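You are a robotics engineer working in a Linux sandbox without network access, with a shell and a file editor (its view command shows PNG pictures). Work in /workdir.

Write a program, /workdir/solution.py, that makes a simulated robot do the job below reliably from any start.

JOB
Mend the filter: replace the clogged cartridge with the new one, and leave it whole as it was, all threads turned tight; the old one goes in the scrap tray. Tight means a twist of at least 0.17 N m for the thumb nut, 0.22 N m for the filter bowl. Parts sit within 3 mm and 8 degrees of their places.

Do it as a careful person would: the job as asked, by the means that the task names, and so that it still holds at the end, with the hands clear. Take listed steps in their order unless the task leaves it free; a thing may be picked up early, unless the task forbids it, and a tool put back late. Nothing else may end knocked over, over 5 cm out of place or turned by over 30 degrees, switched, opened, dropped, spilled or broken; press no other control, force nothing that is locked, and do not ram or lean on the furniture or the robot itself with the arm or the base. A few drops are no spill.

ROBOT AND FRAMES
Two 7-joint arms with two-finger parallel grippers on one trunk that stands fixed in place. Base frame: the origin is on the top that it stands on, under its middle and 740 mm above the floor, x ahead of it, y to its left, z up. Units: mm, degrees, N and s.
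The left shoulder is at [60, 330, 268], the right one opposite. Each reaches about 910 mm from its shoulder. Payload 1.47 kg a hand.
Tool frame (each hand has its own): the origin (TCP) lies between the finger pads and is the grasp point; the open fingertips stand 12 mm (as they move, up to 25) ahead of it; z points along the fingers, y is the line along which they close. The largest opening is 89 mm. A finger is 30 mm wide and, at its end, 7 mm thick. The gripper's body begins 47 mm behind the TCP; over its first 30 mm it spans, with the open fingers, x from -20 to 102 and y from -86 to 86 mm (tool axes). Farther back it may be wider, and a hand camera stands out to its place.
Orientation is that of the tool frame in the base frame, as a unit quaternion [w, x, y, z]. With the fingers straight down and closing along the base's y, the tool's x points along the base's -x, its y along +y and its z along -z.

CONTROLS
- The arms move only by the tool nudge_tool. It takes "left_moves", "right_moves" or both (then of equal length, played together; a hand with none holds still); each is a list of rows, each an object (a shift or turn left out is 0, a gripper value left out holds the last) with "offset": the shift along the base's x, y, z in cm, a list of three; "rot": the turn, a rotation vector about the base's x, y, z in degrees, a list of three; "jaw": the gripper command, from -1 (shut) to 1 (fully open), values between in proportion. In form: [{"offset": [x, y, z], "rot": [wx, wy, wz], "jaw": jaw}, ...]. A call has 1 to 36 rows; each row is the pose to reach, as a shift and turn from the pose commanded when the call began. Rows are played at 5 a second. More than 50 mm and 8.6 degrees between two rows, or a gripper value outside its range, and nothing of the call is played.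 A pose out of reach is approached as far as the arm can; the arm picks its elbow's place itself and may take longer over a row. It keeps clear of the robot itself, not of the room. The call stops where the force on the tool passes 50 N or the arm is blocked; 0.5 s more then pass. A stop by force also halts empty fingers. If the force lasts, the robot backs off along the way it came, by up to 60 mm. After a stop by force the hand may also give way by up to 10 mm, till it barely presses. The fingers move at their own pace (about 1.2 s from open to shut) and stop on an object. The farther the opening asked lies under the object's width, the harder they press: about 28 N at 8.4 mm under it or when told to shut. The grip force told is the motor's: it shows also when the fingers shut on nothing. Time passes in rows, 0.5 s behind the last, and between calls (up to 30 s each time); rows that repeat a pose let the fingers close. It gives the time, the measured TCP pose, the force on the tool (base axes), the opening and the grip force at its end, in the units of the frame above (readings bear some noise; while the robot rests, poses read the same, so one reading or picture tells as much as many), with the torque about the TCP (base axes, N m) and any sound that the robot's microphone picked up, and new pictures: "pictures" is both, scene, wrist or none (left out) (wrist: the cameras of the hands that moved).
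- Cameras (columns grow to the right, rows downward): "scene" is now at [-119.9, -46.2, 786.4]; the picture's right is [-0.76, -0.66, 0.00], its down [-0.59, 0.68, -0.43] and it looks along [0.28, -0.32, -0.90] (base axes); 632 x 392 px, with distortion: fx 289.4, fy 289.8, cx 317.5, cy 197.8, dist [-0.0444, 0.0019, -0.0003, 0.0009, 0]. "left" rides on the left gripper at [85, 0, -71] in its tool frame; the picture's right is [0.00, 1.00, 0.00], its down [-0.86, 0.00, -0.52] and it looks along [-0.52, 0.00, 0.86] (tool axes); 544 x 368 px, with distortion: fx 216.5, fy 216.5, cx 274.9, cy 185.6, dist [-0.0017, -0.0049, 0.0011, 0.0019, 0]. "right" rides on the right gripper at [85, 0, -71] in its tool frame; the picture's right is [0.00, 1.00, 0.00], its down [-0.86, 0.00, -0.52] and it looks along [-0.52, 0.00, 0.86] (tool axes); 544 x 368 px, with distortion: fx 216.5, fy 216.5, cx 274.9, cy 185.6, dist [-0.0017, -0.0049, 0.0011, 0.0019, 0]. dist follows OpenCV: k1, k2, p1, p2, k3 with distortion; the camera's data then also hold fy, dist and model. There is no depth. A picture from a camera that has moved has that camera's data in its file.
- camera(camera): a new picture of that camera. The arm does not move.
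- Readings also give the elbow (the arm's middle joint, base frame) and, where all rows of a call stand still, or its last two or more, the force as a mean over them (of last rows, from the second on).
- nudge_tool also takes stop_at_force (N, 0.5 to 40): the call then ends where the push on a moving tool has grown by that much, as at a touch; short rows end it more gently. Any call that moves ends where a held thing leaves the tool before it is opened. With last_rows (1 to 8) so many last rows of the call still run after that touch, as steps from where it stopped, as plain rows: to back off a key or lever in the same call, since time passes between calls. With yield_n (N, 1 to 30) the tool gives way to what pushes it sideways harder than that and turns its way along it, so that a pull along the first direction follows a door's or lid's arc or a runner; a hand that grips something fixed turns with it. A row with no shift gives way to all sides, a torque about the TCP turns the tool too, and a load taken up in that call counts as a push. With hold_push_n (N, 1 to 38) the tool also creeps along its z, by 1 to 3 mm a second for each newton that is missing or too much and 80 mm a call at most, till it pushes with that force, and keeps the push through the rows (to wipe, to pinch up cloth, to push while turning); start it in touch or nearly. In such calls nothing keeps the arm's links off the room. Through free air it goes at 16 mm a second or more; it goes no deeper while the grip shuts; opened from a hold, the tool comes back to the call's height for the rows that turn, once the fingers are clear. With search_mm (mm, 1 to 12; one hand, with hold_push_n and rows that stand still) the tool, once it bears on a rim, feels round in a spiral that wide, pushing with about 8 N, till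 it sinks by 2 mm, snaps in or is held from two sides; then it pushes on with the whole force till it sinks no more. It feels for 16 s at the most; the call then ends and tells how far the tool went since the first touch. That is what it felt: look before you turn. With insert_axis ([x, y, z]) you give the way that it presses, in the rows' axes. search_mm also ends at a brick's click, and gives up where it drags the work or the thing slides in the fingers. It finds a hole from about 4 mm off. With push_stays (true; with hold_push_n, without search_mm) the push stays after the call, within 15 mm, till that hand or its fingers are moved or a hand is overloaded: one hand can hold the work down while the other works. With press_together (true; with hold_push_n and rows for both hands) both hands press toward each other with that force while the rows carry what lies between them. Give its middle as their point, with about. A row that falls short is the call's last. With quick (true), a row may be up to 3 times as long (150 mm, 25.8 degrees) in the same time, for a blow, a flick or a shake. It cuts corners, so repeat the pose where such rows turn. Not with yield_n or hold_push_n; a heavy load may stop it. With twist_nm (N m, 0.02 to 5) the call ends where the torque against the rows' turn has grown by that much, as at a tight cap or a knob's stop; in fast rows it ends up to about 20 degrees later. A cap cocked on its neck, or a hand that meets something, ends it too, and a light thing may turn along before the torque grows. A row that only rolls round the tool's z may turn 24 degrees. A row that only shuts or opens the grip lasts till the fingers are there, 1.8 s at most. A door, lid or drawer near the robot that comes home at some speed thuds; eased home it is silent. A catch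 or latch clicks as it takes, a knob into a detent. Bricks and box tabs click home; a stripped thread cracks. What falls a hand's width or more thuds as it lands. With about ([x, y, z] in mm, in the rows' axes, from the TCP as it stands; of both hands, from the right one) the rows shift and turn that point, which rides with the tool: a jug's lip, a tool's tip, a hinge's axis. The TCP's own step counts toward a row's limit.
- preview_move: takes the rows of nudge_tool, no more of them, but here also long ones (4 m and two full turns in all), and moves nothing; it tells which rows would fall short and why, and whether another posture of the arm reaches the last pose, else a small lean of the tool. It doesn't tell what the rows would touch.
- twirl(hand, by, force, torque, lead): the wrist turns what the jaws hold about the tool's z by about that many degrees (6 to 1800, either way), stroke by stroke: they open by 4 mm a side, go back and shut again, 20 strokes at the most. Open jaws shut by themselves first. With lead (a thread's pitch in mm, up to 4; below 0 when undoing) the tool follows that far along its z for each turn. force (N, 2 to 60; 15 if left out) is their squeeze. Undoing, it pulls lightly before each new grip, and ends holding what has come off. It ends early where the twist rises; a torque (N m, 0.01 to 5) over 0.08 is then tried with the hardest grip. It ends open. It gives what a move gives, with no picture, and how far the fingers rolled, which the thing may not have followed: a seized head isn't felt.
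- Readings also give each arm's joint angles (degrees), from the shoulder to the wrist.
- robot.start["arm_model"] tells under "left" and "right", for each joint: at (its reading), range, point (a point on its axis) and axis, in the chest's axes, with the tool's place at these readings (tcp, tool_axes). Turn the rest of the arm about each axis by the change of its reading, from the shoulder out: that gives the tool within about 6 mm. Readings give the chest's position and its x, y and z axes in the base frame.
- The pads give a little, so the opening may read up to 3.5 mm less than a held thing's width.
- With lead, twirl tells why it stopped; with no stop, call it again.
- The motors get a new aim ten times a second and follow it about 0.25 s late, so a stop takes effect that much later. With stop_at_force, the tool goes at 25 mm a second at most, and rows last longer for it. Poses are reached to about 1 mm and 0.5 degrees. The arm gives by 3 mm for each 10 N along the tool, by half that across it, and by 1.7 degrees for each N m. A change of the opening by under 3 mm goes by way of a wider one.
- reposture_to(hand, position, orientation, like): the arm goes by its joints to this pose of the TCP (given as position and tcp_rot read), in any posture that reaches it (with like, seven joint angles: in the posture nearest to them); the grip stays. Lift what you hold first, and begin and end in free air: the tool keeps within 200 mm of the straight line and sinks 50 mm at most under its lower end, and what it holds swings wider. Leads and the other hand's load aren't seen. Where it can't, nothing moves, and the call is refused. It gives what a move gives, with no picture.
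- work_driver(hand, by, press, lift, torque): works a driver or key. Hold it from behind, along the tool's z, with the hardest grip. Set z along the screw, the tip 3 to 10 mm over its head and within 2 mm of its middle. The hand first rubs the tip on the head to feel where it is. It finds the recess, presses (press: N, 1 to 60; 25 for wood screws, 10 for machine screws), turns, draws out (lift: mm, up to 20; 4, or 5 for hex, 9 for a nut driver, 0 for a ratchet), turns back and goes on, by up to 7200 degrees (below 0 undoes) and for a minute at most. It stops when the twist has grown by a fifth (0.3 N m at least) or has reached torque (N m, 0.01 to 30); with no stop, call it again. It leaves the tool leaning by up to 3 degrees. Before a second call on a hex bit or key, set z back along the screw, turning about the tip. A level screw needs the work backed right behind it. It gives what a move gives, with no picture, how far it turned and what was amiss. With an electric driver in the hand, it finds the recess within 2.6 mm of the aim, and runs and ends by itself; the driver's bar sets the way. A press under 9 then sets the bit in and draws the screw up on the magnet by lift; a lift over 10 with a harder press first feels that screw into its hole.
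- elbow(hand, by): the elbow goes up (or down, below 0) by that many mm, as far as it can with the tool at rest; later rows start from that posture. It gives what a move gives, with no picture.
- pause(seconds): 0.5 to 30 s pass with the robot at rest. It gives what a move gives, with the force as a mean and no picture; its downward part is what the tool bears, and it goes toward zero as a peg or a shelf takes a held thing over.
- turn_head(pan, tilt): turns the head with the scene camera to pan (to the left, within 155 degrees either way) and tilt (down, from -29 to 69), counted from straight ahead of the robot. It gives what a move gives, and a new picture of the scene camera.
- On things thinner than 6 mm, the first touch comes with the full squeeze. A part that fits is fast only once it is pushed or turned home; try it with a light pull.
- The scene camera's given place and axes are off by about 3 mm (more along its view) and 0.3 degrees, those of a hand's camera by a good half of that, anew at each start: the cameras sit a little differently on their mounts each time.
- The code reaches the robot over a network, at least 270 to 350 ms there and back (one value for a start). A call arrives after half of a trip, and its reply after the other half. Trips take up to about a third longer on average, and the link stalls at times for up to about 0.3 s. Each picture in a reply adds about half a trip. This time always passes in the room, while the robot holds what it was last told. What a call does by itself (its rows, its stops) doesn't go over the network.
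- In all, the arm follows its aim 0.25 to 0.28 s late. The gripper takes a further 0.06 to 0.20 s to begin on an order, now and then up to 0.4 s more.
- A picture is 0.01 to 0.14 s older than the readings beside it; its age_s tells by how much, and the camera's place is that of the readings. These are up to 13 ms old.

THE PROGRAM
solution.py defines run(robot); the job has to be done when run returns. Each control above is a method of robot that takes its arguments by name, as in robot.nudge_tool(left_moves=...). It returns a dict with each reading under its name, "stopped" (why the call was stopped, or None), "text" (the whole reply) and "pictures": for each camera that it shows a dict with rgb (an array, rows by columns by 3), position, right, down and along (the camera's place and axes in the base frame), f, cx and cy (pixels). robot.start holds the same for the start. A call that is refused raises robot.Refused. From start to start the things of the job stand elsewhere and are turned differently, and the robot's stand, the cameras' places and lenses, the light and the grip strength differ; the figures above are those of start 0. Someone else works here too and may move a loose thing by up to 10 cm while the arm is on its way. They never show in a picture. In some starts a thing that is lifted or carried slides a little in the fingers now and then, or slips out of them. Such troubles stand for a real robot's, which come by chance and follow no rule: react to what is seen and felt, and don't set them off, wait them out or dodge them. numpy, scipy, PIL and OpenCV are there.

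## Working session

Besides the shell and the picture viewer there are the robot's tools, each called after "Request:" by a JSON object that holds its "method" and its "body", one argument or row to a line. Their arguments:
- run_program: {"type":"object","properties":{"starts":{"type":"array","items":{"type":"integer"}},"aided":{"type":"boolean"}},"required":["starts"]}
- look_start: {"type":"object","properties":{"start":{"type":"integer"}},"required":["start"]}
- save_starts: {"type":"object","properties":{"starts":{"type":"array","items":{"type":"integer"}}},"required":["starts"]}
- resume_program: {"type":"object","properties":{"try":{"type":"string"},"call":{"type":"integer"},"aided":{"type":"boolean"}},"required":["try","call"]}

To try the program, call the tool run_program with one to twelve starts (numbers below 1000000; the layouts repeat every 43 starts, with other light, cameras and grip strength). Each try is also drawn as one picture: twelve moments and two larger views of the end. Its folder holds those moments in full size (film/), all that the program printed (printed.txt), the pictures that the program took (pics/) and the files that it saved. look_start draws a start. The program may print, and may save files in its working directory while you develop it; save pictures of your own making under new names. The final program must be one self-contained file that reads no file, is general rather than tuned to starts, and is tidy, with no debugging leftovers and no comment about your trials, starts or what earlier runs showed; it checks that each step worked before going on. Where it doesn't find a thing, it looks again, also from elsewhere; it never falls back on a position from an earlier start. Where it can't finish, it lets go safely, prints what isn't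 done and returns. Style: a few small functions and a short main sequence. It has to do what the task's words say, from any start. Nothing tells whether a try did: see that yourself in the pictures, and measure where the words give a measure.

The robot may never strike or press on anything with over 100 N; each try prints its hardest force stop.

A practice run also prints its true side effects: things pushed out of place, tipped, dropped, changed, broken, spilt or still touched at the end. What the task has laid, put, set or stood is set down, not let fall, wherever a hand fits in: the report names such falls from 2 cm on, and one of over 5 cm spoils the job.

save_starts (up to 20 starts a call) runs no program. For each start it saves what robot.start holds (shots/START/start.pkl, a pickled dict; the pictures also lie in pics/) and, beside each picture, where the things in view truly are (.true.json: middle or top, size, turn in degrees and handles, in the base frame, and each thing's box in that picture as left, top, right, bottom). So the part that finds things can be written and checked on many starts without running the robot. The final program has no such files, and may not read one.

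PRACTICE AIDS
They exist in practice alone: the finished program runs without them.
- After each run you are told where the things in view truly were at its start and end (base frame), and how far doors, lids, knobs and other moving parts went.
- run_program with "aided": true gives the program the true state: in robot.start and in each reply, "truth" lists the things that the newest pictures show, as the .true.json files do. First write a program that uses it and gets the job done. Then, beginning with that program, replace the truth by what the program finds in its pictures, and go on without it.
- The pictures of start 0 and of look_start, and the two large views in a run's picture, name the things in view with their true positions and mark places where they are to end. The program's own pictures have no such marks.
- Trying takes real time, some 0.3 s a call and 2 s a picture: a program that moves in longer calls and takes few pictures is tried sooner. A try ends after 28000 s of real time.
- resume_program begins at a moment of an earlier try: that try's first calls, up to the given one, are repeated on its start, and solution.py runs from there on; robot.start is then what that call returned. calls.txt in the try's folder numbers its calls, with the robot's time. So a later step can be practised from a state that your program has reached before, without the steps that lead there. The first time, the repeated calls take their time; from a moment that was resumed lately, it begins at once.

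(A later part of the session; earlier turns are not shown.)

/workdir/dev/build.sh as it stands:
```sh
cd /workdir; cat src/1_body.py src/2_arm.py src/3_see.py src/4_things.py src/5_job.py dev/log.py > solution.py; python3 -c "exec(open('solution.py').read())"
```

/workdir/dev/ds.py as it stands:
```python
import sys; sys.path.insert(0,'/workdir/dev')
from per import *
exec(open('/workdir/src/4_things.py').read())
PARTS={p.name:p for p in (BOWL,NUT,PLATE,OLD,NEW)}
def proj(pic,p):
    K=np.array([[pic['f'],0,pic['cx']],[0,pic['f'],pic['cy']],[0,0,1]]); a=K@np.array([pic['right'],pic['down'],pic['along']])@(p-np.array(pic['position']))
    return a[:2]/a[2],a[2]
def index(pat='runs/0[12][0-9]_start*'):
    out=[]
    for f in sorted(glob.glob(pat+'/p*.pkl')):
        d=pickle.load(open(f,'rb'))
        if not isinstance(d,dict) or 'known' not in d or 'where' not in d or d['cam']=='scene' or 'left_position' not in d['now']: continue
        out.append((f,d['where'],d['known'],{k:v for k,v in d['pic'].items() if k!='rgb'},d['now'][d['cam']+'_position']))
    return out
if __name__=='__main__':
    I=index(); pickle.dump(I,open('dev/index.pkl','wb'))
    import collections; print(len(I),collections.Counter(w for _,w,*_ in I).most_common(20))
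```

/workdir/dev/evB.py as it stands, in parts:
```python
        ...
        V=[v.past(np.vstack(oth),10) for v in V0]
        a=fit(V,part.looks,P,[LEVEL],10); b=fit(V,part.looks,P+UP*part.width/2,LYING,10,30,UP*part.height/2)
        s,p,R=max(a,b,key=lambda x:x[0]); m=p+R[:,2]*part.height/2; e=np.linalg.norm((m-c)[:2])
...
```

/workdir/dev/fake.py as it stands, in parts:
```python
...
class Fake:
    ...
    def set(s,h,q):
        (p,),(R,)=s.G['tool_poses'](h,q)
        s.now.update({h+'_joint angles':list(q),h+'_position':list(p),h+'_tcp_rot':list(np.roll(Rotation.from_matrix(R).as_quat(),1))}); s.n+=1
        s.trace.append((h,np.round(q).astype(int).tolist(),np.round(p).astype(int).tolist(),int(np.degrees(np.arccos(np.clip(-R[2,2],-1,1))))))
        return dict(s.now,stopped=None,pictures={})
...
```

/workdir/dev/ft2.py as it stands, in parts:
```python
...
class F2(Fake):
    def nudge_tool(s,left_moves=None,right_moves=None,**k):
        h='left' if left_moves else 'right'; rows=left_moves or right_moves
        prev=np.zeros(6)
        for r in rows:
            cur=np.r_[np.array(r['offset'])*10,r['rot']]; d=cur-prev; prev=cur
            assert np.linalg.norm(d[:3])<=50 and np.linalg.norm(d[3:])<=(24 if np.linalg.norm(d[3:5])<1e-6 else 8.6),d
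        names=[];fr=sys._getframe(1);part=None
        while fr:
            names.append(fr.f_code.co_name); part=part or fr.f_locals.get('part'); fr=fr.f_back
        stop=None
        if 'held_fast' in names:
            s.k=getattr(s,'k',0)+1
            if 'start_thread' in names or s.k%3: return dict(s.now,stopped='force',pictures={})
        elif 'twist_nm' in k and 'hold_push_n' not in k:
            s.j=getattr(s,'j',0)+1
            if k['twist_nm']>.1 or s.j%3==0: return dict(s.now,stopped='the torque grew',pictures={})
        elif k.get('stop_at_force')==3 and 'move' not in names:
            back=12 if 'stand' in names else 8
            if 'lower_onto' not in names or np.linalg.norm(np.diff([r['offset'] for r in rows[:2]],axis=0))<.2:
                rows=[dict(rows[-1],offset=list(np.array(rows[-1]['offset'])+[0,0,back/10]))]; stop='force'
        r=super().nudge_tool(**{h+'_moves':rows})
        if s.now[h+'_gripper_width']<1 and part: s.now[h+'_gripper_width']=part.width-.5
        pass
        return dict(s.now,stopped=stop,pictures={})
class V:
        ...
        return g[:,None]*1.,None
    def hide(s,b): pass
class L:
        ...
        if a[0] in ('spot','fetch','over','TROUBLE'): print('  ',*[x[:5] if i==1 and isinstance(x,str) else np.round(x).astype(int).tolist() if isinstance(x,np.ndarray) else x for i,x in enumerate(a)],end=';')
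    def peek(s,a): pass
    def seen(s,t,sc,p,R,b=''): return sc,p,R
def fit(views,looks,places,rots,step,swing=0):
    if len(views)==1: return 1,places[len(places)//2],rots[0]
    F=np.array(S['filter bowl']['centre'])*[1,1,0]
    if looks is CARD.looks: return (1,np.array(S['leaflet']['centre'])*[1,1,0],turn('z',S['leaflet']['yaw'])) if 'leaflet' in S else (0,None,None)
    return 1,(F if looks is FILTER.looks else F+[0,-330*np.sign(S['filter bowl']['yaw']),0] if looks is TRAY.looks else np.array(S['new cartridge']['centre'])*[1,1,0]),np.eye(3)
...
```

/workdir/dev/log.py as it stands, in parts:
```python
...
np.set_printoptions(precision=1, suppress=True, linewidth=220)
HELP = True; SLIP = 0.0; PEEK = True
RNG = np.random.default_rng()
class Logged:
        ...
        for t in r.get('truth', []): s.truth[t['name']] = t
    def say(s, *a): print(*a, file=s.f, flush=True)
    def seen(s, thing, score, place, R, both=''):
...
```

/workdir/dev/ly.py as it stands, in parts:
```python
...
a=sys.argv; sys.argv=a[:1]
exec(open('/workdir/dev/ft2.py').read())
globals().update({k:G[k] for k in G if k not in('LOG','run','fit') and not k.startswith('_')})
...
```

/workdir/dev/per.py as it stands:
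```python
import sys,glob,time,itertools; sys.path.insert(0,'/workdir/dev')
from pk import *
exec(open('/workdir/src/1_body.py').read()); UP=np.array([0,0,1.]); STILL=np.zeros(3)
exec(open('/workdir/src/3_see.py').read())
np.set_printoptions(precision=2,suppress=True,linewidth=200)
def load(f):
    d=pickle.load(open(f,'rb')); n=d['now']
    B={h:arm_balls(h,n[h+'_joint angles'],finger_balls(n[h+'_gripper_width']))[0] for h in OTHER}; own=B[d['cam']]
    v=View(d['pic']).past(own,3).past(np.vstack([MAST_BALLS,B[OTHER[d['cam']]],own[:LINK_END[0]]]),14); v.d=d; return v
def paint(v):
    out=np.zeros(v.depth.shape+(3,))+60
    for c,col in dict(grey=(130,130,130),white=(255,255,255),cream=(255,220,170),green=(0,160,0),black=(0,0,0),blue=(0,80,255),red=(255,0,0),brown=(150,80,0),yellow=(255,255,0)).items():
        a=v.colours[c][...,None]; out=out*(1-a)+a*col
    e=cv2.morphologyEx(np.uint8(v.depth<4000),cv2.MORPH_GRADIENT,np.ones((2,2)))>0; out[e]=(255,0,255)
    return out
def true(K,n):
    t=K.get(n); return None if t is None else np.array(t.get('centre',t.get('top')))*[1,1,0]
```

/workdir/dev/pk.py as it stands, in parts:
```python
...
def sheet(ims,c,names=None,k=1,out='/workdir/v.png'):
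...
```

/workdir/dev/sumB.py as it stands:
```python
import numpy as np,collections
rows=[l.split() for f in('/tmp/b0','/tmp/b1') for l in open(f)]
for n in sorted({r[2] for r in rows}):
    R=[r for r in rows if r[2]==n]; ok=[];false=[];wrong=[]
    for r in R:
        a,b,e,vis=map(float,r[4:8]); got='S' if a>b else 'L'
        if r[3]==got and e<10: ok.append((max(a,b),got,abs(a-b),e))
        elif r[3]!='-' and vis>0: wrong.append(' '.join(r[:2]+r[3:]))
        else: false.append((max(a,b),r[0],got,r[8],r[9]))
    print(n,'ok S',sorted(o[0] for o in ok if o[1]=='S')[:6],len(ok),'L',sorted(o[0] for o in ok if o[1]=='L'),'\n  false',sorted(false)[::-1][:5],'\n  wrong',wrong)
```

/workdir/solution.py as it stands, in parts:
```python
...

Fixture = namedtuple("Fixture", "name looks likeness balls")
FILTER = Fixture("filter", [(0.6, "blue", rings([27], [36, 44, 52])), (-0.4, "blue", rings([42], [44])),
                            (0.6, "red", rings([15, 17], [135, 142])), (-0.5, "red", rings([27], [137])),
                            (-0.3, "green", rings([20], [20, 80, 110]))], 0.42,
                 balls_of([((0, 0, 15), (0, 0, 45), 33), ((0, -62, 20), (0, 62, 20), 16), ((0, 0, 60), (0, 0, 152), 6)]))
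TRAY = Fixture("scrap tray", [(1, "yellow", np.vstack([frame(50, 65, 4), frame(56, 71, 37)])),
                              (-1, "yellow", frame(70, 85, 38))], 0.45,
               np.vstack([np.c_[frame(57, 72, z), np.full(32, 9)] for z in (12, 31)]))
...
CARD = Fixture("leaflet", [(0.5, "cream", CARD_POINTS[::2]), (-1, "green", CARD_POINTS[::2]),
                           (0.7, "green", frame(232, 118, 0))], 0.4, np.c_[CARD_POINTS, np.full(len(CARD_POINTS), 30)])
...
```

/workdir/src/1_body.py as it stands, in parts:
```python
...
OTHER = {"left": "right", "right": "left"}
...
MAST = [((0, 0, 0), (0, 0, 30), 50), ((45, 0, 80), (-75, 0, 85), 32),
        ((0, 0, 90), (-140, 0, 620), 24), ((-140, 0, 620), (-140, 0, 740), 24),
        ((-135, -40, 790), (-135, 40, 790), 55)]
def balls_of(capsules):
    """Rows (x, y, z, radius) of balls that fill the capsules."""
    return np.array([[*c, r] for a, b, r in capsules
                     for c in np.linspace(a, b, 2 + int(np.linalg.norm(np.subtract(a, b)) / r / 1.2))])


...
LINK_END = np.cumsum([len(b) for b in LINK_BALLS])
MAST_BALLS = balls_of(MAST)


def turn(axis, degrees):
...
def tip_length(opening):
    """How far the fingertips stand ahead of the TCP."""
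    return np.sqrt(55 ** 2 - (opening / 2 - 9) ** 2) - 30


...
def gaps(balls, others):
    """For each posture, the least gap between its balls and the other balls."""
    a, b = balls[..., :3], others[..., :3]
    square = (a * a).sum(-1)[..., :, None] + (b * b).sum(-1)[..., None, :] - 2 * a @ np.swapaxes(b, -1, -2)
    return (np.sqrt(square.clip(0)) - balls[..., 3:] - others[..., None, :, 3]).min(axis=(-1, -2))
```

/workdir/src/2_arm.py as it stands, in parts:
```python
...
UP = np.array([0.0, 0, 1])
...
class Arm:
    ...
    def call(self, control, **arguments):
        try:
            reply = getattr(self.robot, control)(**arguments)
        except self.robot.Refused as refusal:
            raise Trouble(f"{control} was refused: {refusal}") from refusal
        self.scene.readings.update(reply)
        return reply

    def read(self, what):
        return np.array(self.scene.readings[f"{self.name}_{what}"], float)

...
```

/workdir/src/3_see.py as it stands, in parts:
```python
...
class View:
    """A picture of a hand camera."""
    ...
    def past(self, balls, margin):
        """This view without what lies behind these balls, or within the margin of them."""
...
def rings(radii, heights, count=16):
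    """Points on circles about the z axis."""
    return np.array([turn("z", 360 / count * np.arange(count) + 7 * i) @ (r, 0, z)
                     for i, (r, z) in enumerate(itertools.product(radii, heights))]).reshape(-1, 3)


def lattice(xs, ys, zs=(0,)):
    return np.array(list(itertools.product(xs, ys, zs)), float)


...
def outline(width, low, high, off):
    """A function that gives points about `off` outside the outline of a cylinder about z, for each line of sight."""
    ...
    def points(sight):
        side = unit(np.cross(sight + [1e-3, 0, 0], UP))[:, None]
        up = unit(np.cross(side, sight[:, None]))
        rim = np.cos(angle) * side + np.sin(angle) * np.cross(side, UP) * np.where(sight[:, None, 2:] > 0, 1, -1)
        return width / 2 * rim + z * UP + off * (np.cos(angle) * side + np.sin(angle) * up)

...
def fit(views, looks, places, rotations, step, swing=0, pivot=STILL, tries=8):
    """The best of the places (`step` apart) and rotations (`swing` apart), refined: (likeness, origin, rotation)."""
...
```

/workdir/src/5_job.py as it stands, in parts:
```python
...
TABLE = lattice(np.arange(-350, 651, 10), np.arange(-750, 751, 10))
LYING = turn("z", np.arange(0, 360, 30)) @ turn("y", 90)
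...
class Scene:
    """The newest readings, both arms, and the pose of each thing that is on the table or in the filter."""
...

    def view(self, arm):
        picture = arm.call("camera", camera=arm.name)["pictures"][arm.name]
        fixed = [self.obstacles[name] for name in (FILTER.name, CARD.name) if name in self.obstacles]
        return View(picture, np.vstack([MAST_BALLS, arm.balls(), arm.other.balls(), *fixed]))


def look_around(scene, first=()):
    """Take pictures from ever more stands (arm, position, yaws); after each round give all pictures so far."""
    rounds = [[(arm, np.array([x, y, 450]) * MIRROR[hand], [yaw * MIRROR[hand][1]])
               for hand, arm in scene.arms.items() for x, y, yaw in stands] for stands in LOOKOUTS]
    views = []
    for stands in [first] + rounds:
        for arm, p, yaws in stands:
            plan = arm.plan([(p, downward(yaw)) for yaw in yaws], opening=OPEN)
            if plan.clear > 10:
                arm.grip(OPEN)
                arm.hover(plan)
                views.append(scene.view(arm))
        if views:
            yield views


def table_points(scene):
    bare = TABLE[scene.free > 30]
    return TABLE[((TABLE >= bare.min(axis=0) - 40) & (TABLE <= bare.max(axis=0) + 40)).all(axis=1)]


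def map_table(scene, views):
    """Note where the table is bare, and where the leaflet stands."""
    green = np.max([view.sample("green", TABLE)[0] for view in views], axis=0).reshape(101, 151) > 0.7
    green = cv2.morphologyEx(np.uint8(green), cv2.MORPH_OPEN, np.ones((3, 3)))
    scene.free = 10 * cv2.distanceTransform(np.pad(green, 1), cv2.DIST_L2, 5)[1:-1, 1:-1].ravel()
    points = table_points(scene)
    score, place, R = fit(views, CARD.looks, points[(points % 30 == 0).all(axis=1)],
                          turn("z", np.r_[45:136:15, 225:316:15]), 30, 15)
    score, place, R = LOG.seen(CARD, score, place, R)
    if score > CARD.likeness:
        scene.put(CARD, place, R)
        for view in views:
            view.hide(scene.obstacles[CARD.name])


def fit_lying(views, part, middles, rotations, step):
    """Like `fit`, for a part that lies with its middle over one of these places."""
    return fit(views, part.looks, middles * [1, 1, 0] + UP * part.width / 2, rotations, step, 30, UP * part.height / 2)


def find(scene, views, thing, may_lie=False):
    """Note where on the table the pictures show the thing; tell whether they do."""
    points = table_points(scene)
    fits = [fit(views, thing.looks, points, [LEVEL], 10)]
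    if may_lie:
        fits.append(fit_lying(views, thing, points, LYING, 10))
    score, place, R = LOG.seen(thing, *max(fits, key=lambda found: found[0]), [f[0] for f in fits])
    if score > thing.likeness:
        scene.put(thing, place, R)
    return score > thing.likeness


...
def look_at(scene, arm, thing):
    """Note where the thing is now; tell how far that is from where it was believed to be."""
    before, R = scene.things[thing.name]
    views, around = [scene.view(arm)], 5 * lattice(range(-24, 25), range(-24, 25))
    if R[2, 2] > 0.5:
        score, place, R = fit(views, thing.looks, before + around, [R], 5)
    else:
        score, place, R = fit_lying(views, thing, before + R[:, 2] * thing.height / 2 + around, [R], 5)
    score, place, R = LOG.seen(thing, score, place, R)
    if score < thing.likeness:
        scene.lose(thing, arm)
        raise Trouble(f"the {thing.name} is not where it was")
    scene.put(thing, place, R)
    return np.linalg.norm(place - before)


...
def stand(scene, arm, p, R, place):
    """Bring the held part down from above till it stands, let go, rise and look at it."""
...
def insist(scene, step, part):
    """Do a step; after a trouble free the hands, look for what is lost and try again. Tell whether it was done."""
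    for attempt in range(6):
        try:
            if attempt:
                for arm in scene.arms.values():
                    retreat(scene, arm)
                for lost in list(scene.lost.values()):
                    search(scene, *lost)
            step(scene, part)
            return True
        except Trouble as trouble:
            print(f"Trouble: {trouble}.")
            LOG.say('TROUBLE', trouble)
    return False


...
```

View /workdir/v.png

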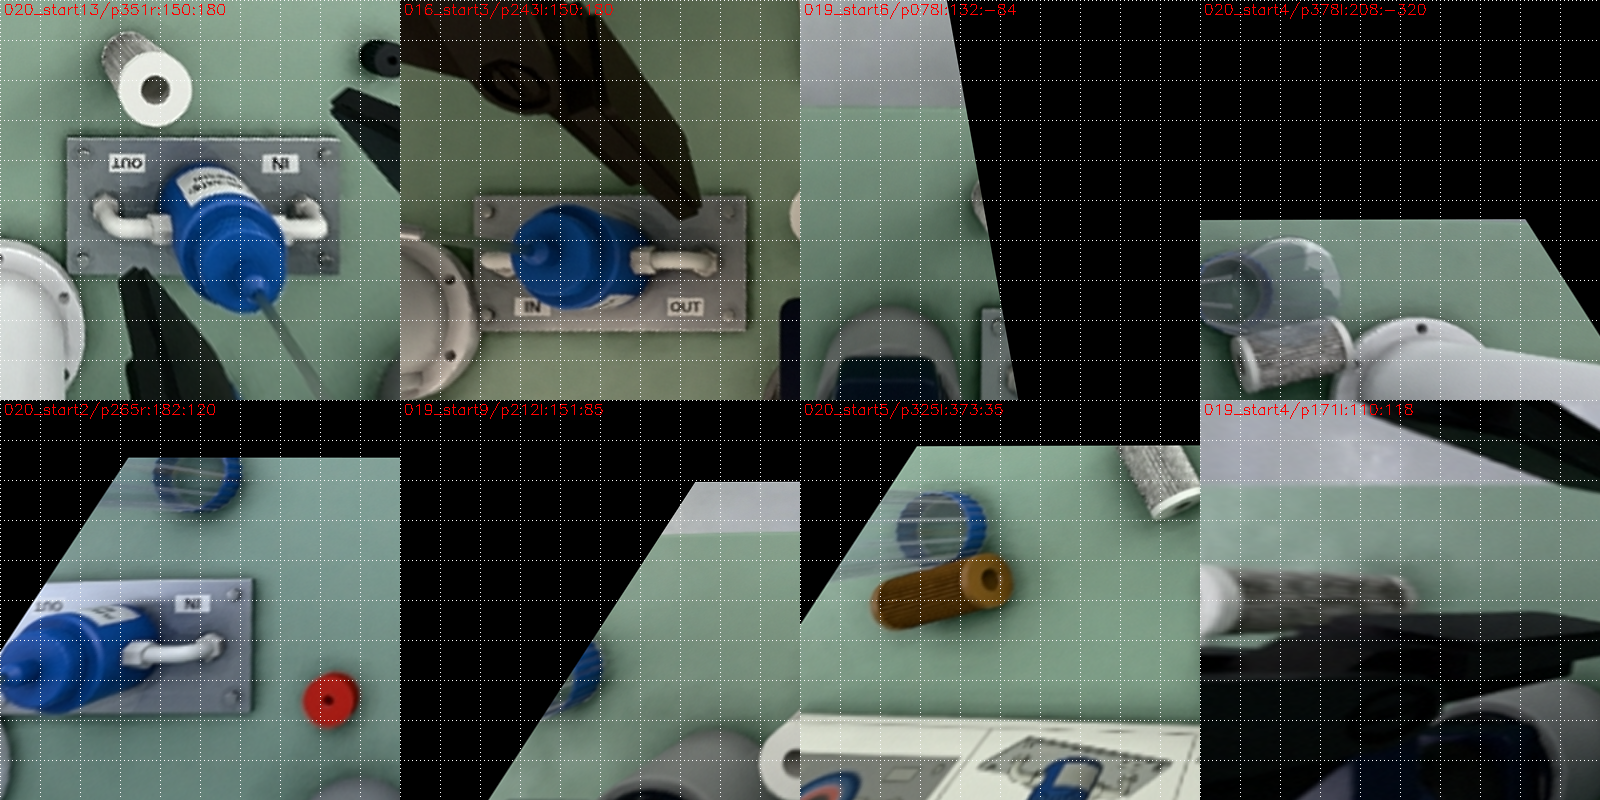

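```bash
cd /workdir; cat > src/4_things.py <<'EOF'


# ---------------------------------------------------------------- the things
# Each thing's frame has its origin in the middle of its foot. Its looks are a list of (weight, colour, points);
# pictures that agree with them by less than its `likeness` do not show it.
LEVEL = np.eye(3)
ROD = 157  # the height of the filter's rod


@dataclass(frozen=True, eq=False)
class Part:
    name: str
    width: float
    height: float
    seat: float  # the height of its foot in the whole filter
    reach: float  # how far below its top the fingertips go
    lean: float  # how far a hand that stands it on the table can lean
    likeness: float
    body: list  # its looks from any side
    top: list  # what else shows when it stands
    pitch: float = 0
    turns: float = 0
    twists: tuple = ()  # N m to tighten it with: the aim, then less in case that the fingers slip

    @property
    def looks(self):
        return self.body + self.top

    @property
    def balls(self):
        r = self.width / 2
        return balls_of([(UP * min(r / 2, self.height / 2), UP * max(self.height - r / 2, self.height / 2), 1.1 * r)])

    @property
    def hold(self):
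        """The height of the TCP over its foot when it is held from straight above."""
        return self.height - self.reach + tip_length(self.width)

    @property
    def over(self):
        """The height of the TCP at which it clears the filter's rod, even if it has slid down to the fingertips."""
        return ROD + 8 + self.height + tip_length(self.width)


def edge(weight, colour, width, low, high, inside=3):
    """Looks: a colour is there inside a cylinder's outline, and not outside."""
    return [(weight, colour, outline(width, low, high, -inside)), (-weight, colour, outline(width, low, high, 4))]


def solid(colour, width, height):
    return edge(0.65, colour, width, 0, height) + edge(-0.35, "ground", width, 0, height)


BOWL = Part("filter bowl", width=57, height=118, seat=50, reach=44, lean=85, likeness=0.36,
            body=edge(0.8, "blue", 57, 0, 13, 2) + edge(-0.4, "ground", 55, 13, 118) + [(-0.3, "blue", rings([12], [45]))],
            top=[(0.8, "blue", rings([28], [3, 6, 9])), (-0.8, "blue", rings([16, 38], [5]))],
            pitch=3, turns=3, twists=(0.42, 0.3))
NUT = Part("thumb nut", width=25, height=13, seat=143, reach=11, lean=20, likeness=0.5,
           body=solid("black", 25, 13), top=[(0.1, "black", rings([9], [13]))], pitch=1, turns=6, twists=(0.28, 0.22))
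PLATE = Part("seal plate", width=37, height=11, seat=132, reach=9, lean=20, likeness=0.42,
             body=solid("red", 37, 11), top=[(0.1, "red", rings([14], [11]))])
OLD = Part("clogged cartridge", width=40, height=70, seat=62, reach=38, lean=70, likeness=0.33,
           body=solid("brown", 40, 70), top=[])
NEW = Part("new cartridge", width=40, height=70, seat=62, reach=38, lean=70, likeness=0.48, body=solid("grey", 40, 70),
           top=[(0.6, "white", rings([11, 18], [70])), (-0.3, "white", rings([3], [70])), (-0.3, "white", rings([24], [70]))])

EOF
python3 - <<'EOF'
s=open('src_bak1/4_things.py').read(); open('src/4_things.py','a').write(s[s.index("Fixture = "):])
def rep(a,b):
    global s
    assert s.count(a)==1,(s.count(a),a)
    s=s.replace(a,b)
s=open('src/1_body.py').read()
rep("MAST_BALLS = balls_of(MAST)\n","MAST_BALLS = balls_of(MAST)\nFLANGES = np.array([[60, -330, 0, 58], [60, 330, 0, 58]])\n")
open('src/1_body.py','w').write(s)
s=open('dev/per.py').read(); rep("MAST_BALLS,B[OTHER","MAST_BALLS,FLANGES,B[OTHER"); open('dev/per.py','w').write(s)
s=open('dev/evB.py').read(); rep("b=fit(V,part.looks","b=fit(V,part.body"); open('dev/evB.py','w').write(s)
s=open('src/5_job.py').read()
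rep("fit(views, part.looks, middles","fit(views, part.body, middles")
a=s.index("    def view(self, arm):"); b=s.index("def look_around(")
s=s[:a]+'''    def view(self, arm):
        view, own = View(arm.call("camera", camera=arm.name)["pictures"][arm.name]), arm.balls()
        return view.past(own, 3).past(np.vstack([own[:LINK_END[0]], FLANGES, MAST_BALLS, arm.other.balls()]), 12)

    def past_others(self, views, thing):
        """The views without what the other things cover."""
        others = np.vstack([NO_BALLS, *(balls for name, balls in self.obstacles.items() if name != thing.name)])
        return [view.past(others, 8) for view in views]


'''+s[b:]
rep('''        for view in views:
            view.hide(scene.obstacles[CARD.name])
''','')
rep("    points = table_points(scene)\n    fits = ","    points, views = table_points(scene), scene.past_others(views, thing)\n    fits = ")
rep("views, around = [scene.view(arm)], 5 * lattice","views, around = scene.past_others([scene.view(arm)], thing), 5 * lattice")
open('src/5_job.py','w').write(s)
EOF
sh dev/build.sh
cat > dev/evS.py <<'EOF'
"""survey groups"""
import sys; sys.path.insert(0,'/workdir/dev')
from ds import *
exec(open('/workdir/src/5_job.py').read())
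NO_BALLS=np.zeros((0,4))
def moved(balls, p, R): return np.c_[balls[:, :3] @ R.T + p, balls[:, 3]]
I=pickle.load(open('dev/index.pkl','rb'))
import collections
by=collections.defaultdict(list)
for f,w,K,pic,pos in I:
    if w.startswith(('view<look_around<survey','view<overviews<survey')): by[f.split('/')[1]].append(f)
class L:
    def seen(s,t,sc,p,R,b=''):
        tr=true(K,'filter bowl' if t is FILTER else t.name); s.o+=' %s %.2f e%s'%(t.name[:6],sc,'-' if tr is None else '%.0f'%np.linalg.norm((p-tr)[:2])); return sc,p,R
LOG=L()
for r,fs in list(by.items())[int(sys.argv[1])::2]:
    V=[load(f) for f in fs]; K=V[-1].d['known']; sc=Scene.__new__(Scene); sc.things={}; sc.obstacles={}; LOG.o=''; t=time.time()
    map_table(sc,V); [find(sc,V,t) for t in (FILTER,TRAY,NEW)]
    print(r[:3]+r[9:],len(V),LOG.o,(sc.free>=40).sum(),'%.0fs'%(time.time()-t),flush=True)
EOF
export OMP_NUM_THREADS=1; (timeout 560 python3 dev/evS.py 0 > /tmp/s0 &  timeout 560 python3 dev/evS.py 1 > /tmp/s1; wait); cat /tmp/s0 /tmp/s1; time (timeout 400 python3 dev/evB.py 0 > /tmp/b0 &  timeout 400 python3 dev/evB.py 1 > /tmp/b1; wait); python3 dev/sumB.py
```

```text
0161 4  leafle 0.83 e- filter 0.61 e5 scrap  0.68 e7 new ca 1.05 e3 3517 2s
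01614 4  leafle 0.91 e10 filter 0.52 e5 scrap  0.68 e9 new ca 0.90 e2 3020 2s
01619 4  leafle 0.78 e5 filter 0.67 e4 scrap  0.74 e8 new ca 0.91 e2 2934 2s
01624 4  leafle 0.77 e- filter 0.66 e6 scrap  0.63 e8 new ca 1.09 e4 3689 2s
0163 4  leafle 0.85 e10 filter 0.63 e3 scrap  0.61 e4 new ca 0.72 e4 3272 2s
0167 4  leafle 0.89 e17 filter 0.62 e6 scrap  0.63 e11 new ca 0.74 e3 3263 2s
01910 4  leafle 0.77 e- filter 0.69 e5 scrap  0.61 e3 new ca 0.98 e1 3349 2s
01914 4  leafle 0.91 e3 filter 0.50 e5 scrap  0.68 e9 new ca 0.92 e2 2946 2s
01927 4  leafle 0.76 e- filter 0.66 e7 scrap  0.67 e4 new ca 1.10 e3 1977 2s
0196 4  leafle 0.79 e- filter 0.57 e6 scrap  0.64 e4 new ca 1.02 e2 2201 2s
02010 4  leafle 0.77 e- filter 0.68 e4 scrap  0.61 e3 new ca 0.98 e0 3326 2s
02012 4  leafle 0.71 e- filter 0.71 e3 scrap  0.61 e4 new ca 1.07 e1 3575 2s
02014 4  leafle 0.91 e3 filter 0.51 e5 scrap  0.68 e8 new ca 0.91 e2 3005 2s
0202 4  leafle 0.81 e- filter 0.70 e1 scrap  0.67 e3 new ca 1.31 e2 3571 2s
02027 4  leafle 0.77 e- filter 0.64 e8 scrap  0.66 e5 new ca 1.08 e3 2004 2s
0205 4  leafle 0.81 e6 filter 0.62 e1 scrap  0.77 e1 new ca 1.24 e1 2912 2s
01612 4  leafle 0.73 e- filter 0.71 e3 scrap  0.61 e4 new ca 1.06 e1 3561 2s
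01615 4  leafle 1.00 e15 filter 0.57 e10 scrap  0.72 e11 new ca 0.98 e6 2802 2s
01620 4  leafle 0.72 e13 filter 0.59 e2 scrap  0.69 e7 new ca 0.67 e2 2803 2s
01627 4  leafle 0.76 e- filter 0.66 e7 scrap  0.67 e4 new ca 1.06 e5 1978 2s
0165 4  leafle 0.80 e8 filter 0.60 e1 scrap  0.78 e3 new ca 1.23 e1 2897 2s
0168 4  leafle 0.84 e- filter 0.60 e4 scrap  0.65 e6 new ca 1.23 e1 3480 2s
01912 4  leafle 0.72 e- filter 0.71 e3 scrap  0.62 e5 new ca 1.08 e1 3543 2s
0192 4  leafle 0.82 e- filter 0.69 e1 scrap  0.68 e1 new ca 1.30 e2 3536 2s
0194 4  leafle 0.79 e- filter 0.61 e8 scrap  0.62 e6 new ca 1.09 e3 2083 2s
0199 4  leafle 0.82 e- filter 0.64 e10 scrap  0.63 e6 new ca 0.79 e4 2177 2s
02011 4  leafle 0.75 e- filter 0.64 e6 scrap  0.65 e3 new ca 0.86 e1 2029 2s
02013 4  leafle 0.77 e- filter 0.70 e3 scrap  0.69 e4 new ca 1.20 e2 3686 2s
02018 4  leafle 0.92 e14 filter 0.54 e1 scrap  0.60 e8 new ca 0.90 e2 3363 2s
02024 4  leafle 0.74 e- filter 0.67 e5 scrap  0.62 e8 new ca 1.07 e4 3701 2s
0204 4  leafle 0.78 e- filter 0.64 e9 scrap  0.64 e8 new ca 1.05 e3 2059 2s
0207 4  leafle 0.90 e19 filter 0.61 e6 scrap  0.63 e12 new ca 0.72 e3 3268 2s
clogged_cartridge ok S [0.59, 0.6, 0.6, 0.65, 0.71] 9 L [0.44, 0.46, 0.49, 0.52] 
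  false [(0.21, '020_start12/p397r', 'L', '185', '-278'), (0.16, '020_start4/p378l', 'L', '30', '-135'), (0.14, '020_start11/p336l', 'L', '35', '-124'), (0.14, '020_start10/p373l', 'L', '133', '-127'), (0.13, '020_start12/p490l', 'L', '3', '-293')] 
  wrong ['019_start2/p237r 3 S 0.09 0.14 478 1 9 -312', '020_start18/p377r 3 S 0.29 0.30 20 1 85 512', '020_start2/p319r 3 S 0.09 0.20 294 1 184 145']
filter_bowl ok S [0.48, 0.61, 0.63, 0.64, 0.65, 0.65] 28 L [0.54, 0.56, 0.68] 
  false [(0.31, '019_start9/p176l', 'L', '-52', '-238'), (0.24, '019_start6/p168l', 'L', '-74', '-155'), (0.23, '020_start4/p329r', 'L', '-85', '-212'), (0.18, '019_start4/p171l', 'L', '33', '-252'), (0.16, '019_start4/p079l', 'L', '26', '-134')] 
  wrong ['020_start13/p396r 3 S 0.01 0.14 237 2 236 156', '020_start10/p303r 3 S 0.16 0.32 72 1 197 -173']
new_cartridge ok S [0.7, 0.74, 0.87, 0.9, 0.92, 0.92] 19 L [0.51, 0.54, 0.61] 
  false [(0.6, '019_start6/p168l', 'L', '-33', '-135'), (0.58, '020_start2/p265r', 'L', '181', '120'), (0.58, '019_start10/p077l', 'S', '95', '-286'), (0.57, '019_start9/p176l', 'L', '-33', '-239'), (0.54, '019_start2/p237r', 'L', '13', '-320')] 
  wrong ['019_start2/p078r 2 S 0.49 0.64 240 1 118 119', '019_start4/p171l 2 S 0.65 0.69 274 1 32 -132', '020_start10/p373l 1 L 0.31 0.59 261 1 131 -127', '020_start7/p308l 3 S 0.34 0.49 319 2 139 233', '019_start14/p091r 3 S 0.44 0.48 297 2 185 284', '019_start9/p078l 3 S 0.55 0.56 66 1 12 -93', '020_start18/p268r 3 S 0.43 0.38 405 1 456 -240', '020_start4/p378l 3 L 0.20 0.55 115 2 30 -135', '020_start7/p215l 3 S 0.23 0.50 313 2 136 228']
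seal_plate ok S [0.76, 0.77, 0.78, 0.78, 0.78, 0.79] 16 L [] 
  false [(0.19, '020_start18/p377r', 'S', '286', '319'), (0.17, '020_start4/p329r', 'S', '9', '-523'), (0.14, '020_start10/p303r', 'L', '71', '-399'), (0.13, '019_start9/p212l', 'L', '38', '-174')] 
  wrong ['020_start12/p397r 3 S 0.14 0.15 210 1 185 -310', '020_start2/p319r 3 S 0.15 0.15 120 2 185 111', '020_start5/p262l 3 S 0.12 0.36 39 1 467 -134']
thumb_nut ok S [0.67, 0.67, 0.69, 0.69, 0.7, 0.71] 15 L [0.77] 
  false [(0.53, '020_start5/p325l', 'L', '373', '35'), (0.42, '020_start7/p308l', 'L', '146', '176'), (0.38, '020_start10/p373l', 'L', '258', '-325'), (0.36, '020_start10/p303r', 'L', '0', '-355'), (0.36, '019_start4/p171l', 'L', '38', '-78')] 
  wrong ['020_start12/p397r 3 S 0.15 0.18 341 2 181 -457', '020_start18/p377r 3 S 0.43 0.41 348 1 288 315', '020_start2/p265r 3 S 0.20 0.28 479 2 -1 -309', '020_start27/p257l 3 S 0.23 0.72 5 1 -125 -249', '020_start18/p268r 3 S 0.07 0.11 689 1 492 -238', '020_start2/p319r 3 S 0.13 0.15 202 3 190 100', '020_start27/p323l 3 S 0.07 0.14 247 1 40 -71']
real	3m43.228s
user	6m53.322s
sys	0m3.499s
```

```bash
cd /workdir; cat > /tmp/t.py <<'EOF'
import sys; sys.path.insert(0,'/workdir/dev')
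from ds import *
fs=sorted(glob.glob('runs/020_start27/p2[56]*.pkl')); print(fs)
V=[load(f) for f in fs[:4]]; K=V[-1].d['known']; print({k:v.get('centre') for k,v in K.items()})
c=np.array(K['thumb nut']['centre'])*[1,1,0]
for v in V: print(v.d['where'],fit([v],NUT.looks,c+lattice(range(-10,11,5),range(-10,11,5)),[LEVEL],5)[:2])
sheet([x for v in V for x in (v.d['pic']['rgb'],paint(v))],4,None,.7)
EOF
python3 /tmp/t.py
```

```text
['runs/020_start27/p257l.pkl', 'runs/020_start27/p261l.pkl', 'runs/020_start27/p264l.pkl']
{'new cartridge': [48.0, 91.0, 35.0], 'seal plate': [179.0, 40.0, 6.0], 'thumb nut': [-130.0, -251.0, 7.0], 'filter bowl': [140.0, -140.0, 59.0], 'clogged cartridge': [713.0, 400.0, -720.0], 'scrap tray': None, 'leaflet': [-193.0, 100.0, 133.0]}
view<look_around<<genexpr><search (np.float64(-0.0412621510646104), array([-122.5 , -239.12,    0.  ]))
view<look_around<<genexpr><search (np.float64(-0.500000019868215), array([-111.25, -232.25,    0.  ]))
view<look_around<<genexpr><search (np.float64(0.7965076390815818), array([-130.62, -251.62,    0.  ]))
```

```bash
cd /workdir; python3 - <<'EOF'
def rep(a,b):
    global s
    assert s.count(a)==1,(s.count(a),a)
    s=s.replace(a,b)
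s=open('src/5_job.py').read()
rep('''    bare = TABLE[scene.free > 30]
    return TABLE[((TABLE >= bare.min(axis=0) - 40) & (TABLE <= bare.max(axis=0) + 40)).all(axis=1)]
''','''    """The points of TABLE on which something may stand."""
    bare = TABLE[scene.free > 30]
    within = ((TABLE >= bare.min(axis=0) - 40) & (TABLE <= bare.max(axis=0) + 40)).all(axis=1)
    return TABLE[within & (gaps(np.c_[TABLE, 0 * scene.free][:, None], FEET) > 10)]
''')
rep("fits = [fit(views, thing.looks, points, [LEVEL], 10)]","fits = [fit(views, thing.looks, points + shift, [LEVEL], 5) for shift in lattice((0, 5), (0, 5))]")
rep("        fits.append(fit_lying(views, thing, points, LYING, 10))","        off_plate = (abs(points - scene.axis) > BASE_PLATE).any(axis=1)\n        fits.append(fit_lying(views, thing, points[off_plate], LYING, 10))")
rep("[f[0] for f in fits]","[f[0] for f in fits[3:]]")
s=s.replace("FLANGES","FEET")
open('src/5_job.py','w').write(s)
s=open('src/1_body.py').read()
rep("FLANGES = np.array([[60, -330, 0, 58], [60, 330, 0, 58]])","FEET = np.array([[60, -330, 0, 60], [60, 330, 0, 60], [0, 0, 0, 50]])")
open('src/1_body.py','w').write(s)
s=open('dev/per.py').read(); rep("FLANGES","FEET"); open('dev/per.py','w').write(s)
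s=open('src/4_things.py').read()
rep("ROD = 157  # the height of the filter's rod\n","ROD = 157  # the height of the filter's rod\nBASE_PLATE = (55, 105, 5)  # how far the grey plate under the filter reaches from its axis\n")
open('src/4_things.py','w').write(s)
s=open('dev/ft2.py').read()
rep("    def hide(s,b): pass","    def past(s,b,m): return s")
rep("def fit(views,looks,places,rots,step,swing=0):","def fit(views,looks,places,rots,step,swing=0,*a):")
open('dev/ft2.py','w').write(s)
s=open('dev/log.py').read()
rep("HELP = True","HELP = False")
open('dev/log.py','w').write(s)
EOF
sed -i 's/print(f"Trouble: {trouble}.")/LOG.note_trouble(f"Trouble: {trouble}.")/' src/5_job.py; sed -i 's/    def say(s, \*a)/    def note_trouble(s, t): s.troubles = s.__dict__.get("troubles", 0) + 1\n    def say(s, *a)/' dev/log.py; sed -i 's/    def peek(s,a): pass/    def peek(s,a): pass\n    def note_trouble(s,a): pass/' dev/ft2.py
sh dev/build.sh; export OMP_NUM_THREADS=1; (timeout 560 python3 dev/ft2.py 12 14 23 0 > /tmp/f0 2>&1 &  timeout 560 python3 dev/ft2.py 1 3 24 27 > /tmp/f1 2>&1; wait); cat /tmp/f0 /tmp/f1 | sed 's/np.float64//g; s/fetch[^;]*;//g'
```

```text
   over filte left [-13.4, -9.7, 0.6, 1.7];   over filte left [-13.4, -9.7, 0.6, 1.7];   spot filte [20, -160, 0] 36 23 1;   over thumb left [-1.9, 0.6, 1.5, 0.6];   spot thumb [280, -160, 0] 44 31 2;   TROUBLE the thumb nut did not come to stand;   spot thumb [280, -280, 0] 45 33 2;   TROUBLE the thumb nut did not come to stand;   spot thumb [-120, -210, 0] 28 30 3;   TROUBLE the thumb nut did not come to stand;   spot thumb [-90, -250, 0] 21 15 1;   TROUBLE the thumb nut did not come to stand;   spot thumb [270, 70, 0] 39 33 3;   TROUBLE the thumb nut did not come to stand;   spot thumb [290, -230, 0] 44 32 3;   TROUBLE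 the thumb nut did not come to stand;   spot thumb [290, 120, 0] 44 33 4;   TROUBLE the thumb nut did not come to stand;   spot thumb [220, 80, 0] 45 33 4;   TROUBLE the thumb nut did not come to stand;   spot thumb [310, 40, 0] 38 32 4;   TROUBLE the thumb nut did not come to stand;   spot thumb [310, -120, 0] 44 32 4;   TROUBLE the thumb nut did not come to stand;   spot thumb [270, -330, 0] 44 32 6;   TROUBLE the thumb nut did not come to stand;   spot thumb [170, 80, 0] 35 32 8;   TROUBLE the thumb nut did not come to stand;Not done: remove: thumb nut; remove: seal plate; scrap: clogged cartridge; put on: new cartridge; put on: seal plate; put on: thumb nut; put on: filter bowl

 12 calls 222 cpu 102.6
   over filte right [-13.4, -9.7, 0.6, 1.7];   over filte right [-13.4, -9.7, 0.6, 1.7];   spot filte [290, 190, 0] 44 23 1;   over thumb right [-1.9, 0.6, 1.5, 0.6];   spot thumb [20, 160, 0] 39 30 1;   TROUBLE the thumb nut did not come to stand;   spot thumb [430, 200, 0] 40 31 1;   TROUBLE the thumb nut did not come to stand;   spot thumb [230, 70, 0] 39 32 1;   TROUBLE the thumb nut did not come to stand;   spot thumb [230, 20, 0] 37 32 1;   TROUBLE the thumb nut did not come to stand;   spot thumb [230, -40, 0] 33 32 2;   TROUBLE the thumb nut did not come to stand;   spot thumb [-10, 200, 0] 22 19 2;   TROUBLE the thumb nut did not come to stand;   spot thumb [390, 230, 0] 30 24 3;   TROUBLE the thumb nut did not come to stand;   spot thumb [250, 300, 0] 43 30 3;   TROUBLE the thumb nut did not come to stand;   spot thumb [180, 70, 0] 37 33 3;   TROUBLE the thumb nut did not come to stand;   spot thumb [50, 120, 0] 22 12 2;   TROUBLE the thumb nut did not come to stand;   spot thumb [390, 170, 0] 23 15 2;   TROUBLE the thumb nut did not come to stand;   spot thumb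 [220, -90, 0] 42 33 3;   TROUBLE the thumb nut did not come to stand;Not done: remove: thumb nut; remove: seal plate; scrap: clogged cartridge; put on: new cartridge; put on: seal plate; put on: thumb nut; put on: filter bowl

 14 calls 213 cpu 87.8
   over filte right [-13.4, -9.7, 0.6, 1.7];   over filte right [-13.4, -9.7, 0.6, 1.7];   spot filte [220, 10, 0] 41 23 1;   over thumb right [-1.9, 0.6, 1.5, 0.6];   spot thumb [10, 180, 0] 29 26 1;   TROUBLE the thumb nut did not come to stand;   spot thumb [370, -300, 0] 43 33 1;   TROUBLE the thumb nut did not come to stand;   spot thumb [420, -300, 0] 38 32 1;   TROUBLE the thumb nut did not come to stand;   spot thumb [470, -290, 0] 40 32 1;   TROUBLE the thumb nut did not come to stand;   spot thumb [370, -350, 0] 43 32 1;   TROUBLE the thumb nut did not come to stand;   spot thumb [520, -280, 0] 43 32 1;   TROUBLE the thumb nut did not come to stand;   spot thumb [420, -350, 0] 38 32 1;   TROUBLE the thumb nut did not come to stand;   spot thumb [470, -340, 0] 43 32 1;   TROUBLE the thumb nut did not come to stand;   spot thumb [520, -330, 0] 45 32 1;   TROUBLE the thumb nut did not come to stand;   spot thumb [270, -110, 0] 39 30 1;   TROUBLE the thumb nut did not come to stand;   spot thumb [20, 130, 0] 23 18 1;   TROUBLE the thumb nut did not come to stand;   spot thumb [500, -380, 0] 42 32 1;   TROUBLE the thumb nut did not come to stand;Not done: remove: thumb nut; remove: seal plate; scrap: clogged cartridge; put on: new cartridge; put on: seal plate; put on: thumb nut; put on: filter bowl

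 23 calls 218 cpu 85.0
   over filte left [8.8, 14.5, 13.5, 18.4];   over filte left [8.8, 14.5, 13.6, 18.4];   spot filte [130, -110, 0] 35 23 2;   over thumb left [19.2, 24.7, 25.6, 26.5];   spot thumb [-130, -220, 0] 32 25 2;   TROUBLE the thumb nut did not come to stand;   spot thumb [-100, -180, 0] 27 24 9;   TROUBLE the thumb nut did not come to stand;   spot thumb [-80, -240, 0] 27 17 11;   TROUBLE the thumb nut did not come to stand;   spot thumb [-140, -140, 0] 11 2 11;   TROUBLE the thumb nut did not come to stand;   spot thumb [-140, 120, 0] 10 17 11;   TROUBLE the thumb nut did not come to stand;   spot thumb [-140, 170, 0] 22 24 11;   TROUBLE the thumb nut did not come to stand;   spot thumb [-90, 140, 0] 30 26 11;   TROUBLE the thumb nut did not come to stand;   spot thumb [-120, -270, 0] -14 9 11;   TROUBLE the thumb nut did not come to stand;   spot thumb [150, -10, 0] -25 1 11;   TROUBLE the thumb nut did not come to stand;   spot thumb [90, -190, 0] -29 5 11;   TROUBLE the thumb nut did not come to stand;   spot thumb [130, -220, 0] -34 0 11;   TROUBLE the thumb nut did not come to stand;   spot thumb [160, -260, 0] -46 -6 11;   TROUBLE the thumb nut did not come to stand;Not done: remove: thumb nut; remove: seal plate; scrap: clogged cartridge; put on: new cartridge; put on: seal plate; put on: thumb nut; put on: filter bowl

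 0 calls 249 cpu 250.8
   over filte right [18.0, 18.6, 26.1, 34.8];   over filte right [18.0, 18.6, 26.1, 34.8];   spot filte [0, 180, 0] 34 22 1;   over thumb right [30.0, 29.9, 30.3, 33.8];   spot thumb [270, 80, 0] 46 33 1;   TROUBLE the thumb nut did not come to stand;   spot thumb [260, 30, 0] 41 32 1;   TROUBLE the thumb nut did not come to stand;   spot thumb [-140, 190, 0] 21 24 4;   TROUBLE the thumb nut did not come to stand;   spot thumb [300, 0, 0] 41 32 4;   TROUBLE the thumb nut did not come to stand;   spot thumb [200, 20, 0] 42 32 4;   TROUBLE the thumb nut did not come to stand;   spot thumb [310, 50, 0] 44 33 4;   TROUBLE the thumb nut did not come to stand;   spot thumb [310, 110, 0] 45 32 4;   TROUBLE the thumb nut did not come to stand;   spot thumb [310, -50, 0] 41 32 6;   TROUBLE the thumb nut did not come to stand;   spot thumb [230, 330, 0] 42 28 6;   TROUBLE the thumb nut did not come to stand;   spot thumb [310, -100, 0] 37 32 7;   TROUBLE the thumb nut did not come to stand;   spot thumb [270, 290, 0] 33 31 7;   TROUBLE the thumb nut did not come to stand;   spot thumb [310, -150, 0] 40 33 7;   TROUBLE the thumb nut did not come to stand;Not done: remove: thumb nut; remove: seal plate; scrap: clogged cartridge; put on: new cartridge; put on: seal plate; put on: thumb nut; put on: filter bowl

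 1 calls 201 cpu 119.5
   over filte right [8.7, 7.6, 9.2, 24.5];   over filte right [8.7, 7.6, 9.2, 24.5];   spot filte [230, 230, 0] 40 23 1;   over thumb right [20.5, 19.7, 20.8, 23.6];   spot thumb [360, 170, 0] 27 17 1;   TROUBLE the thumb nut did not come to stand;   spot thumb [380, 220, 0] 44 33 1;   TROUBLE the thumb nut did not come to stand;   spot thumb [-40, 200, 0] 34 26 2;   TROUBLE the thumb nut did not come to stand;   spot thumb [410, 170, 0] 20 4 1;   TROUBLE the thumb nut did not come to stand;   spot thumb [460, 170, 0] 39 18 1;   TROUBLE the thumb nut did not come to stand;   spot thumb [500, 140, 0] 43 23 1;   TROUBLE the thumb nut did not come to stand;   spot thumb [-40, 150, 0] 37 24 1;   TROUBLE the thumb nut did not come to stand;   spot thumb [320, 140, 0] 27 21 1;   TROUBLE the thumb nut did not come to stand;   spot thumb [530, 100, 0] 37 25 1;   TROUBLE the thumb nut did not come to stand;   spot thumb [430, 220, 0] 46 25 1;   TROUBLE the thumb nut did not come to stand;   spot thumb [220, 110, 0] 30 26 1;   TROUBLE the thumb nut did not come to stand;   spot thumb [540, 50, 0] 30 23 1;   TROUBLE the thumb nut did not come to stand;Not done: remove: thumb nut; remove: seal plate; scrap: clogged cartridge; put on: new cartridge; put on: seal plate; put on: thumb nut; put on: filter bowl

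 3 calls 205 cpu 53.7
   over filte left [21.3, 30.6, 37.3, 37.7];   over filte left [21.3, 22.5, 37.3, 37.7];   spot filte [70, -160, 0] 30 23 1;   over thumb left [32.8, 34.1, 36.4, 36.9];   spot thumb [320, -120, 0] 47 33 1;   TROUBLE the thumb nut did not come to stand;   spot thumb [290, -70, 0] 45 32 1;   TROUBLE the thumb nut did not come to stand;   spot thumb [250, -40, 0] 40 32 1;   TROUBLE the thumb nut did not come to stand;   spot thumb [300, -20, 0] 44 33 1;   TROUBLE the thumb nut did not come to stand;   spot thumb [250, 10, 0] 42 33 1;   TROUBLE the thumb nut did not come to stand;   spot thumb [-60, -220, 0] 31 24 1;   TROUBLE the thumb nut did not come to stand;   spot thumb [300, 30, 0] 40 32 1;   TROUBLE the thumb nut did not come to stand;   spot thumb [-80, -170, 0] 38 28 1;   TROUBLE the thumb nut did not come to stand;   spot thumb [260, 60, 0] 38 32 1;   TROUBLE the thumb nut did not come to stand;   spot thumb [-110, -210, 0] 29 27 2;   TROUBLE the thumb nut did not come to stand;   spot thumb [330, -170, 0] 44 32 2;   TROUBLE the thumb nut did not come to stand;   spot thumb [310, 80, 0] 40 32 2;   TROUBLE the thumb nut did not come to stand;Not done: remove: thumb nut; remove: seal plate; scrap: clogged cartridge; put on: new cartridge; put on: seal plate; put on: thumb nut; put on: filter bowl

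 24 calls 209 cpu 48.6
   over filte left [8.8, 14.5, 13.5, 18.4];   over filte left [8.8, 14.5, 13.6, 18.4];   spot filte [130, -110, 0] 35 23 2;   over thumb left [19.2, 24.7, 25.6, 26.5];   spot thumb [-130, -220, 0] 32 25 2;   TROUBLE the thumb nut did not come to stand;   spot thumb [-100, -180, 0] 27 24 10;   TROUBLE the thumb nut did not come to stand;   spot thumb [160, 30, 0] 15 13 11;   TROUBLE the thumb nut did not come to stand;   spot thumb [-80, -240, 0] 24 17 11;   TROUBLE the thumb nut did not come to stand;   spot thumb [-140, -140, 0] 11 2 11;   TROUBLE the thumb nut did not come to stand;   spot thumb [-140, 120, 0] 10 17 11;   TROUBLE the thumb nut did not come to stand;   spot thumb [-140, 170, 0] 22 24 11;   TROUBLE the thumb nut did not come to stand;   spot thumb [-90, 140, 0] 30 26 11;   TROUBLE the thumb nut did not come to stand;   spot thumb [-120, -270, 0] -14 9 11;   TROUBLE the thumb nut did not come to stand;   spot thumb [90, -190, 0] -27 5 11;   TROUBLE the thumb nut did not come to stand;   spot thumb [130, -220, 0] -34 0 11;   TROUBLE the thumb nut did not come to stand;   spot thumb [160, 80, 0] 38 32 11;   TROUBLE the thumb nut did not come to stand;Not done: remove: thumb nut; remove: seal plate; scrap: clogged cartridge; put on: new cartridge; put on: seal plate; put on: thumb nut; put on: filter bowl

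 27 calls 253 cpu 264.5
```

```bash
cd /workdir; python3 - <<'EOF'
s=open('dev/ft2.py').read()
s=s.replace("if 'lower_onto' not in names or np","if not {'lower_onto','stand'}&set(names) or np")
open('dev/ft2.py','w').write(s)
EOF
export OMP_NUM_THREADS=1; (timeout 560 python3 dev/ft2.py 12 14  > /tmp/f0 2>&1 &  timeout 560 python3 dev/ft2.py 23 0 > /tmp/f1 2>&1; wait); cat /tmp/f0 /tmp/f1 | sed 's/np.float64//g; s/fetch[^;]*;//g' | cut -c1-900
```

```text
   over filte left [-13.4, -9.7, 0.6, 1.7];   over filte left [-13.4, -9.7, 0.6, 1.7];   spot filte [20, -160, 0] 36 23 1;   over thumb left [-1.9, 0.6, 1.5, 0.6];   spot thumb [280, -160, 0] 44 31 2;   over seal  left [9.0];   spot seal  [-120, -210, 0] 31 25 3;   over clogg left [8.2];   spot clogg [270, 70, 0] 42 28 1;         over new c left [9.1];      over seal  left [9.0];      over thumb left [-1.9, 0.6, 1.5, 0.6];      over filte left [-13.4, -9.7, 0.6, 1.7];The filter is mended.

 12 calls 361 cpu 64.7
   over filte right [-13.4, -9.7, 0.6, 1.7];   over filte right [-13.4, -9.7, 0.6, 1.7];   spot filte [290, 190, 0] 44 23 1;   over thumb right [-1.9, 0.6, 1.5, 0.6];   spot thumb [20, 160, 0] 39 30 1;   over seal  right [9.1];   spot seal  [430, 200, 0] 42 25 1;   over clogg right [9.1];   spot clogg [230, 70, 0] 39 28 1;         spot new c [200, 40, 0] 36 26 1;      over new c right [9.1];      over seal  right [9.1];      over thumb right [-1.9, 0.6, 1.5, 0.6];      over filte right [-13.4, -9.7, 0.6, 1.7];The filter is mended.

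 14 calls 365 cpu 93.9
   over filte right [-13.4, -9.7, 0.6, 1.7];   over filte right [-13.4, -9.7, 0.6, 1.7];   spot filte [220, 10, 0] 41 23 1;   over thumb right [-1.9, 0.6, 1.5, 0.6];   spot thumb [10, 180, 0] 29 26 1;   over seal  right [9.0];   spot seal  [370, -300, 0] 42 25 1;   over clogg right [8.0];   spot clogg [270, -110, 0] 44 28 1;         over new c right [9.1];      over seal  right [9.1];      over thumb right [-1.9, 0.6, 1.5, 0.6];      over filte right [-13.4, -9.7, 0.6, 1.7];The filter is mended.

 23 calls 333 cpu 83.0
   over filte left [8.8, 14.5, 13.5, 18.4];   over filte left [8.8, 14.5, 13.6, 18.4];   spot filte [130, -110, 0] 35 23 2;   over thumb left [19.2, 24.7, 25.6, 26.5];   spot thumb [-130, -220, 0] 32 25 2;   over seal  left [33.4];   spot seal  [-90, -160, 0] 16 14 11;   over clogg left [27.8];   spot clogg [-90, 140, 0] 22 28 6;         over new c left [27.8];      over seal  left [37.5];      over thumb left [19.2, 24.7, 24.1, 26.5];      over filte left [14.7, 14.5, 16.7, 18.4];The filter is mended.

 0 calls 357 cpu 111.6
```

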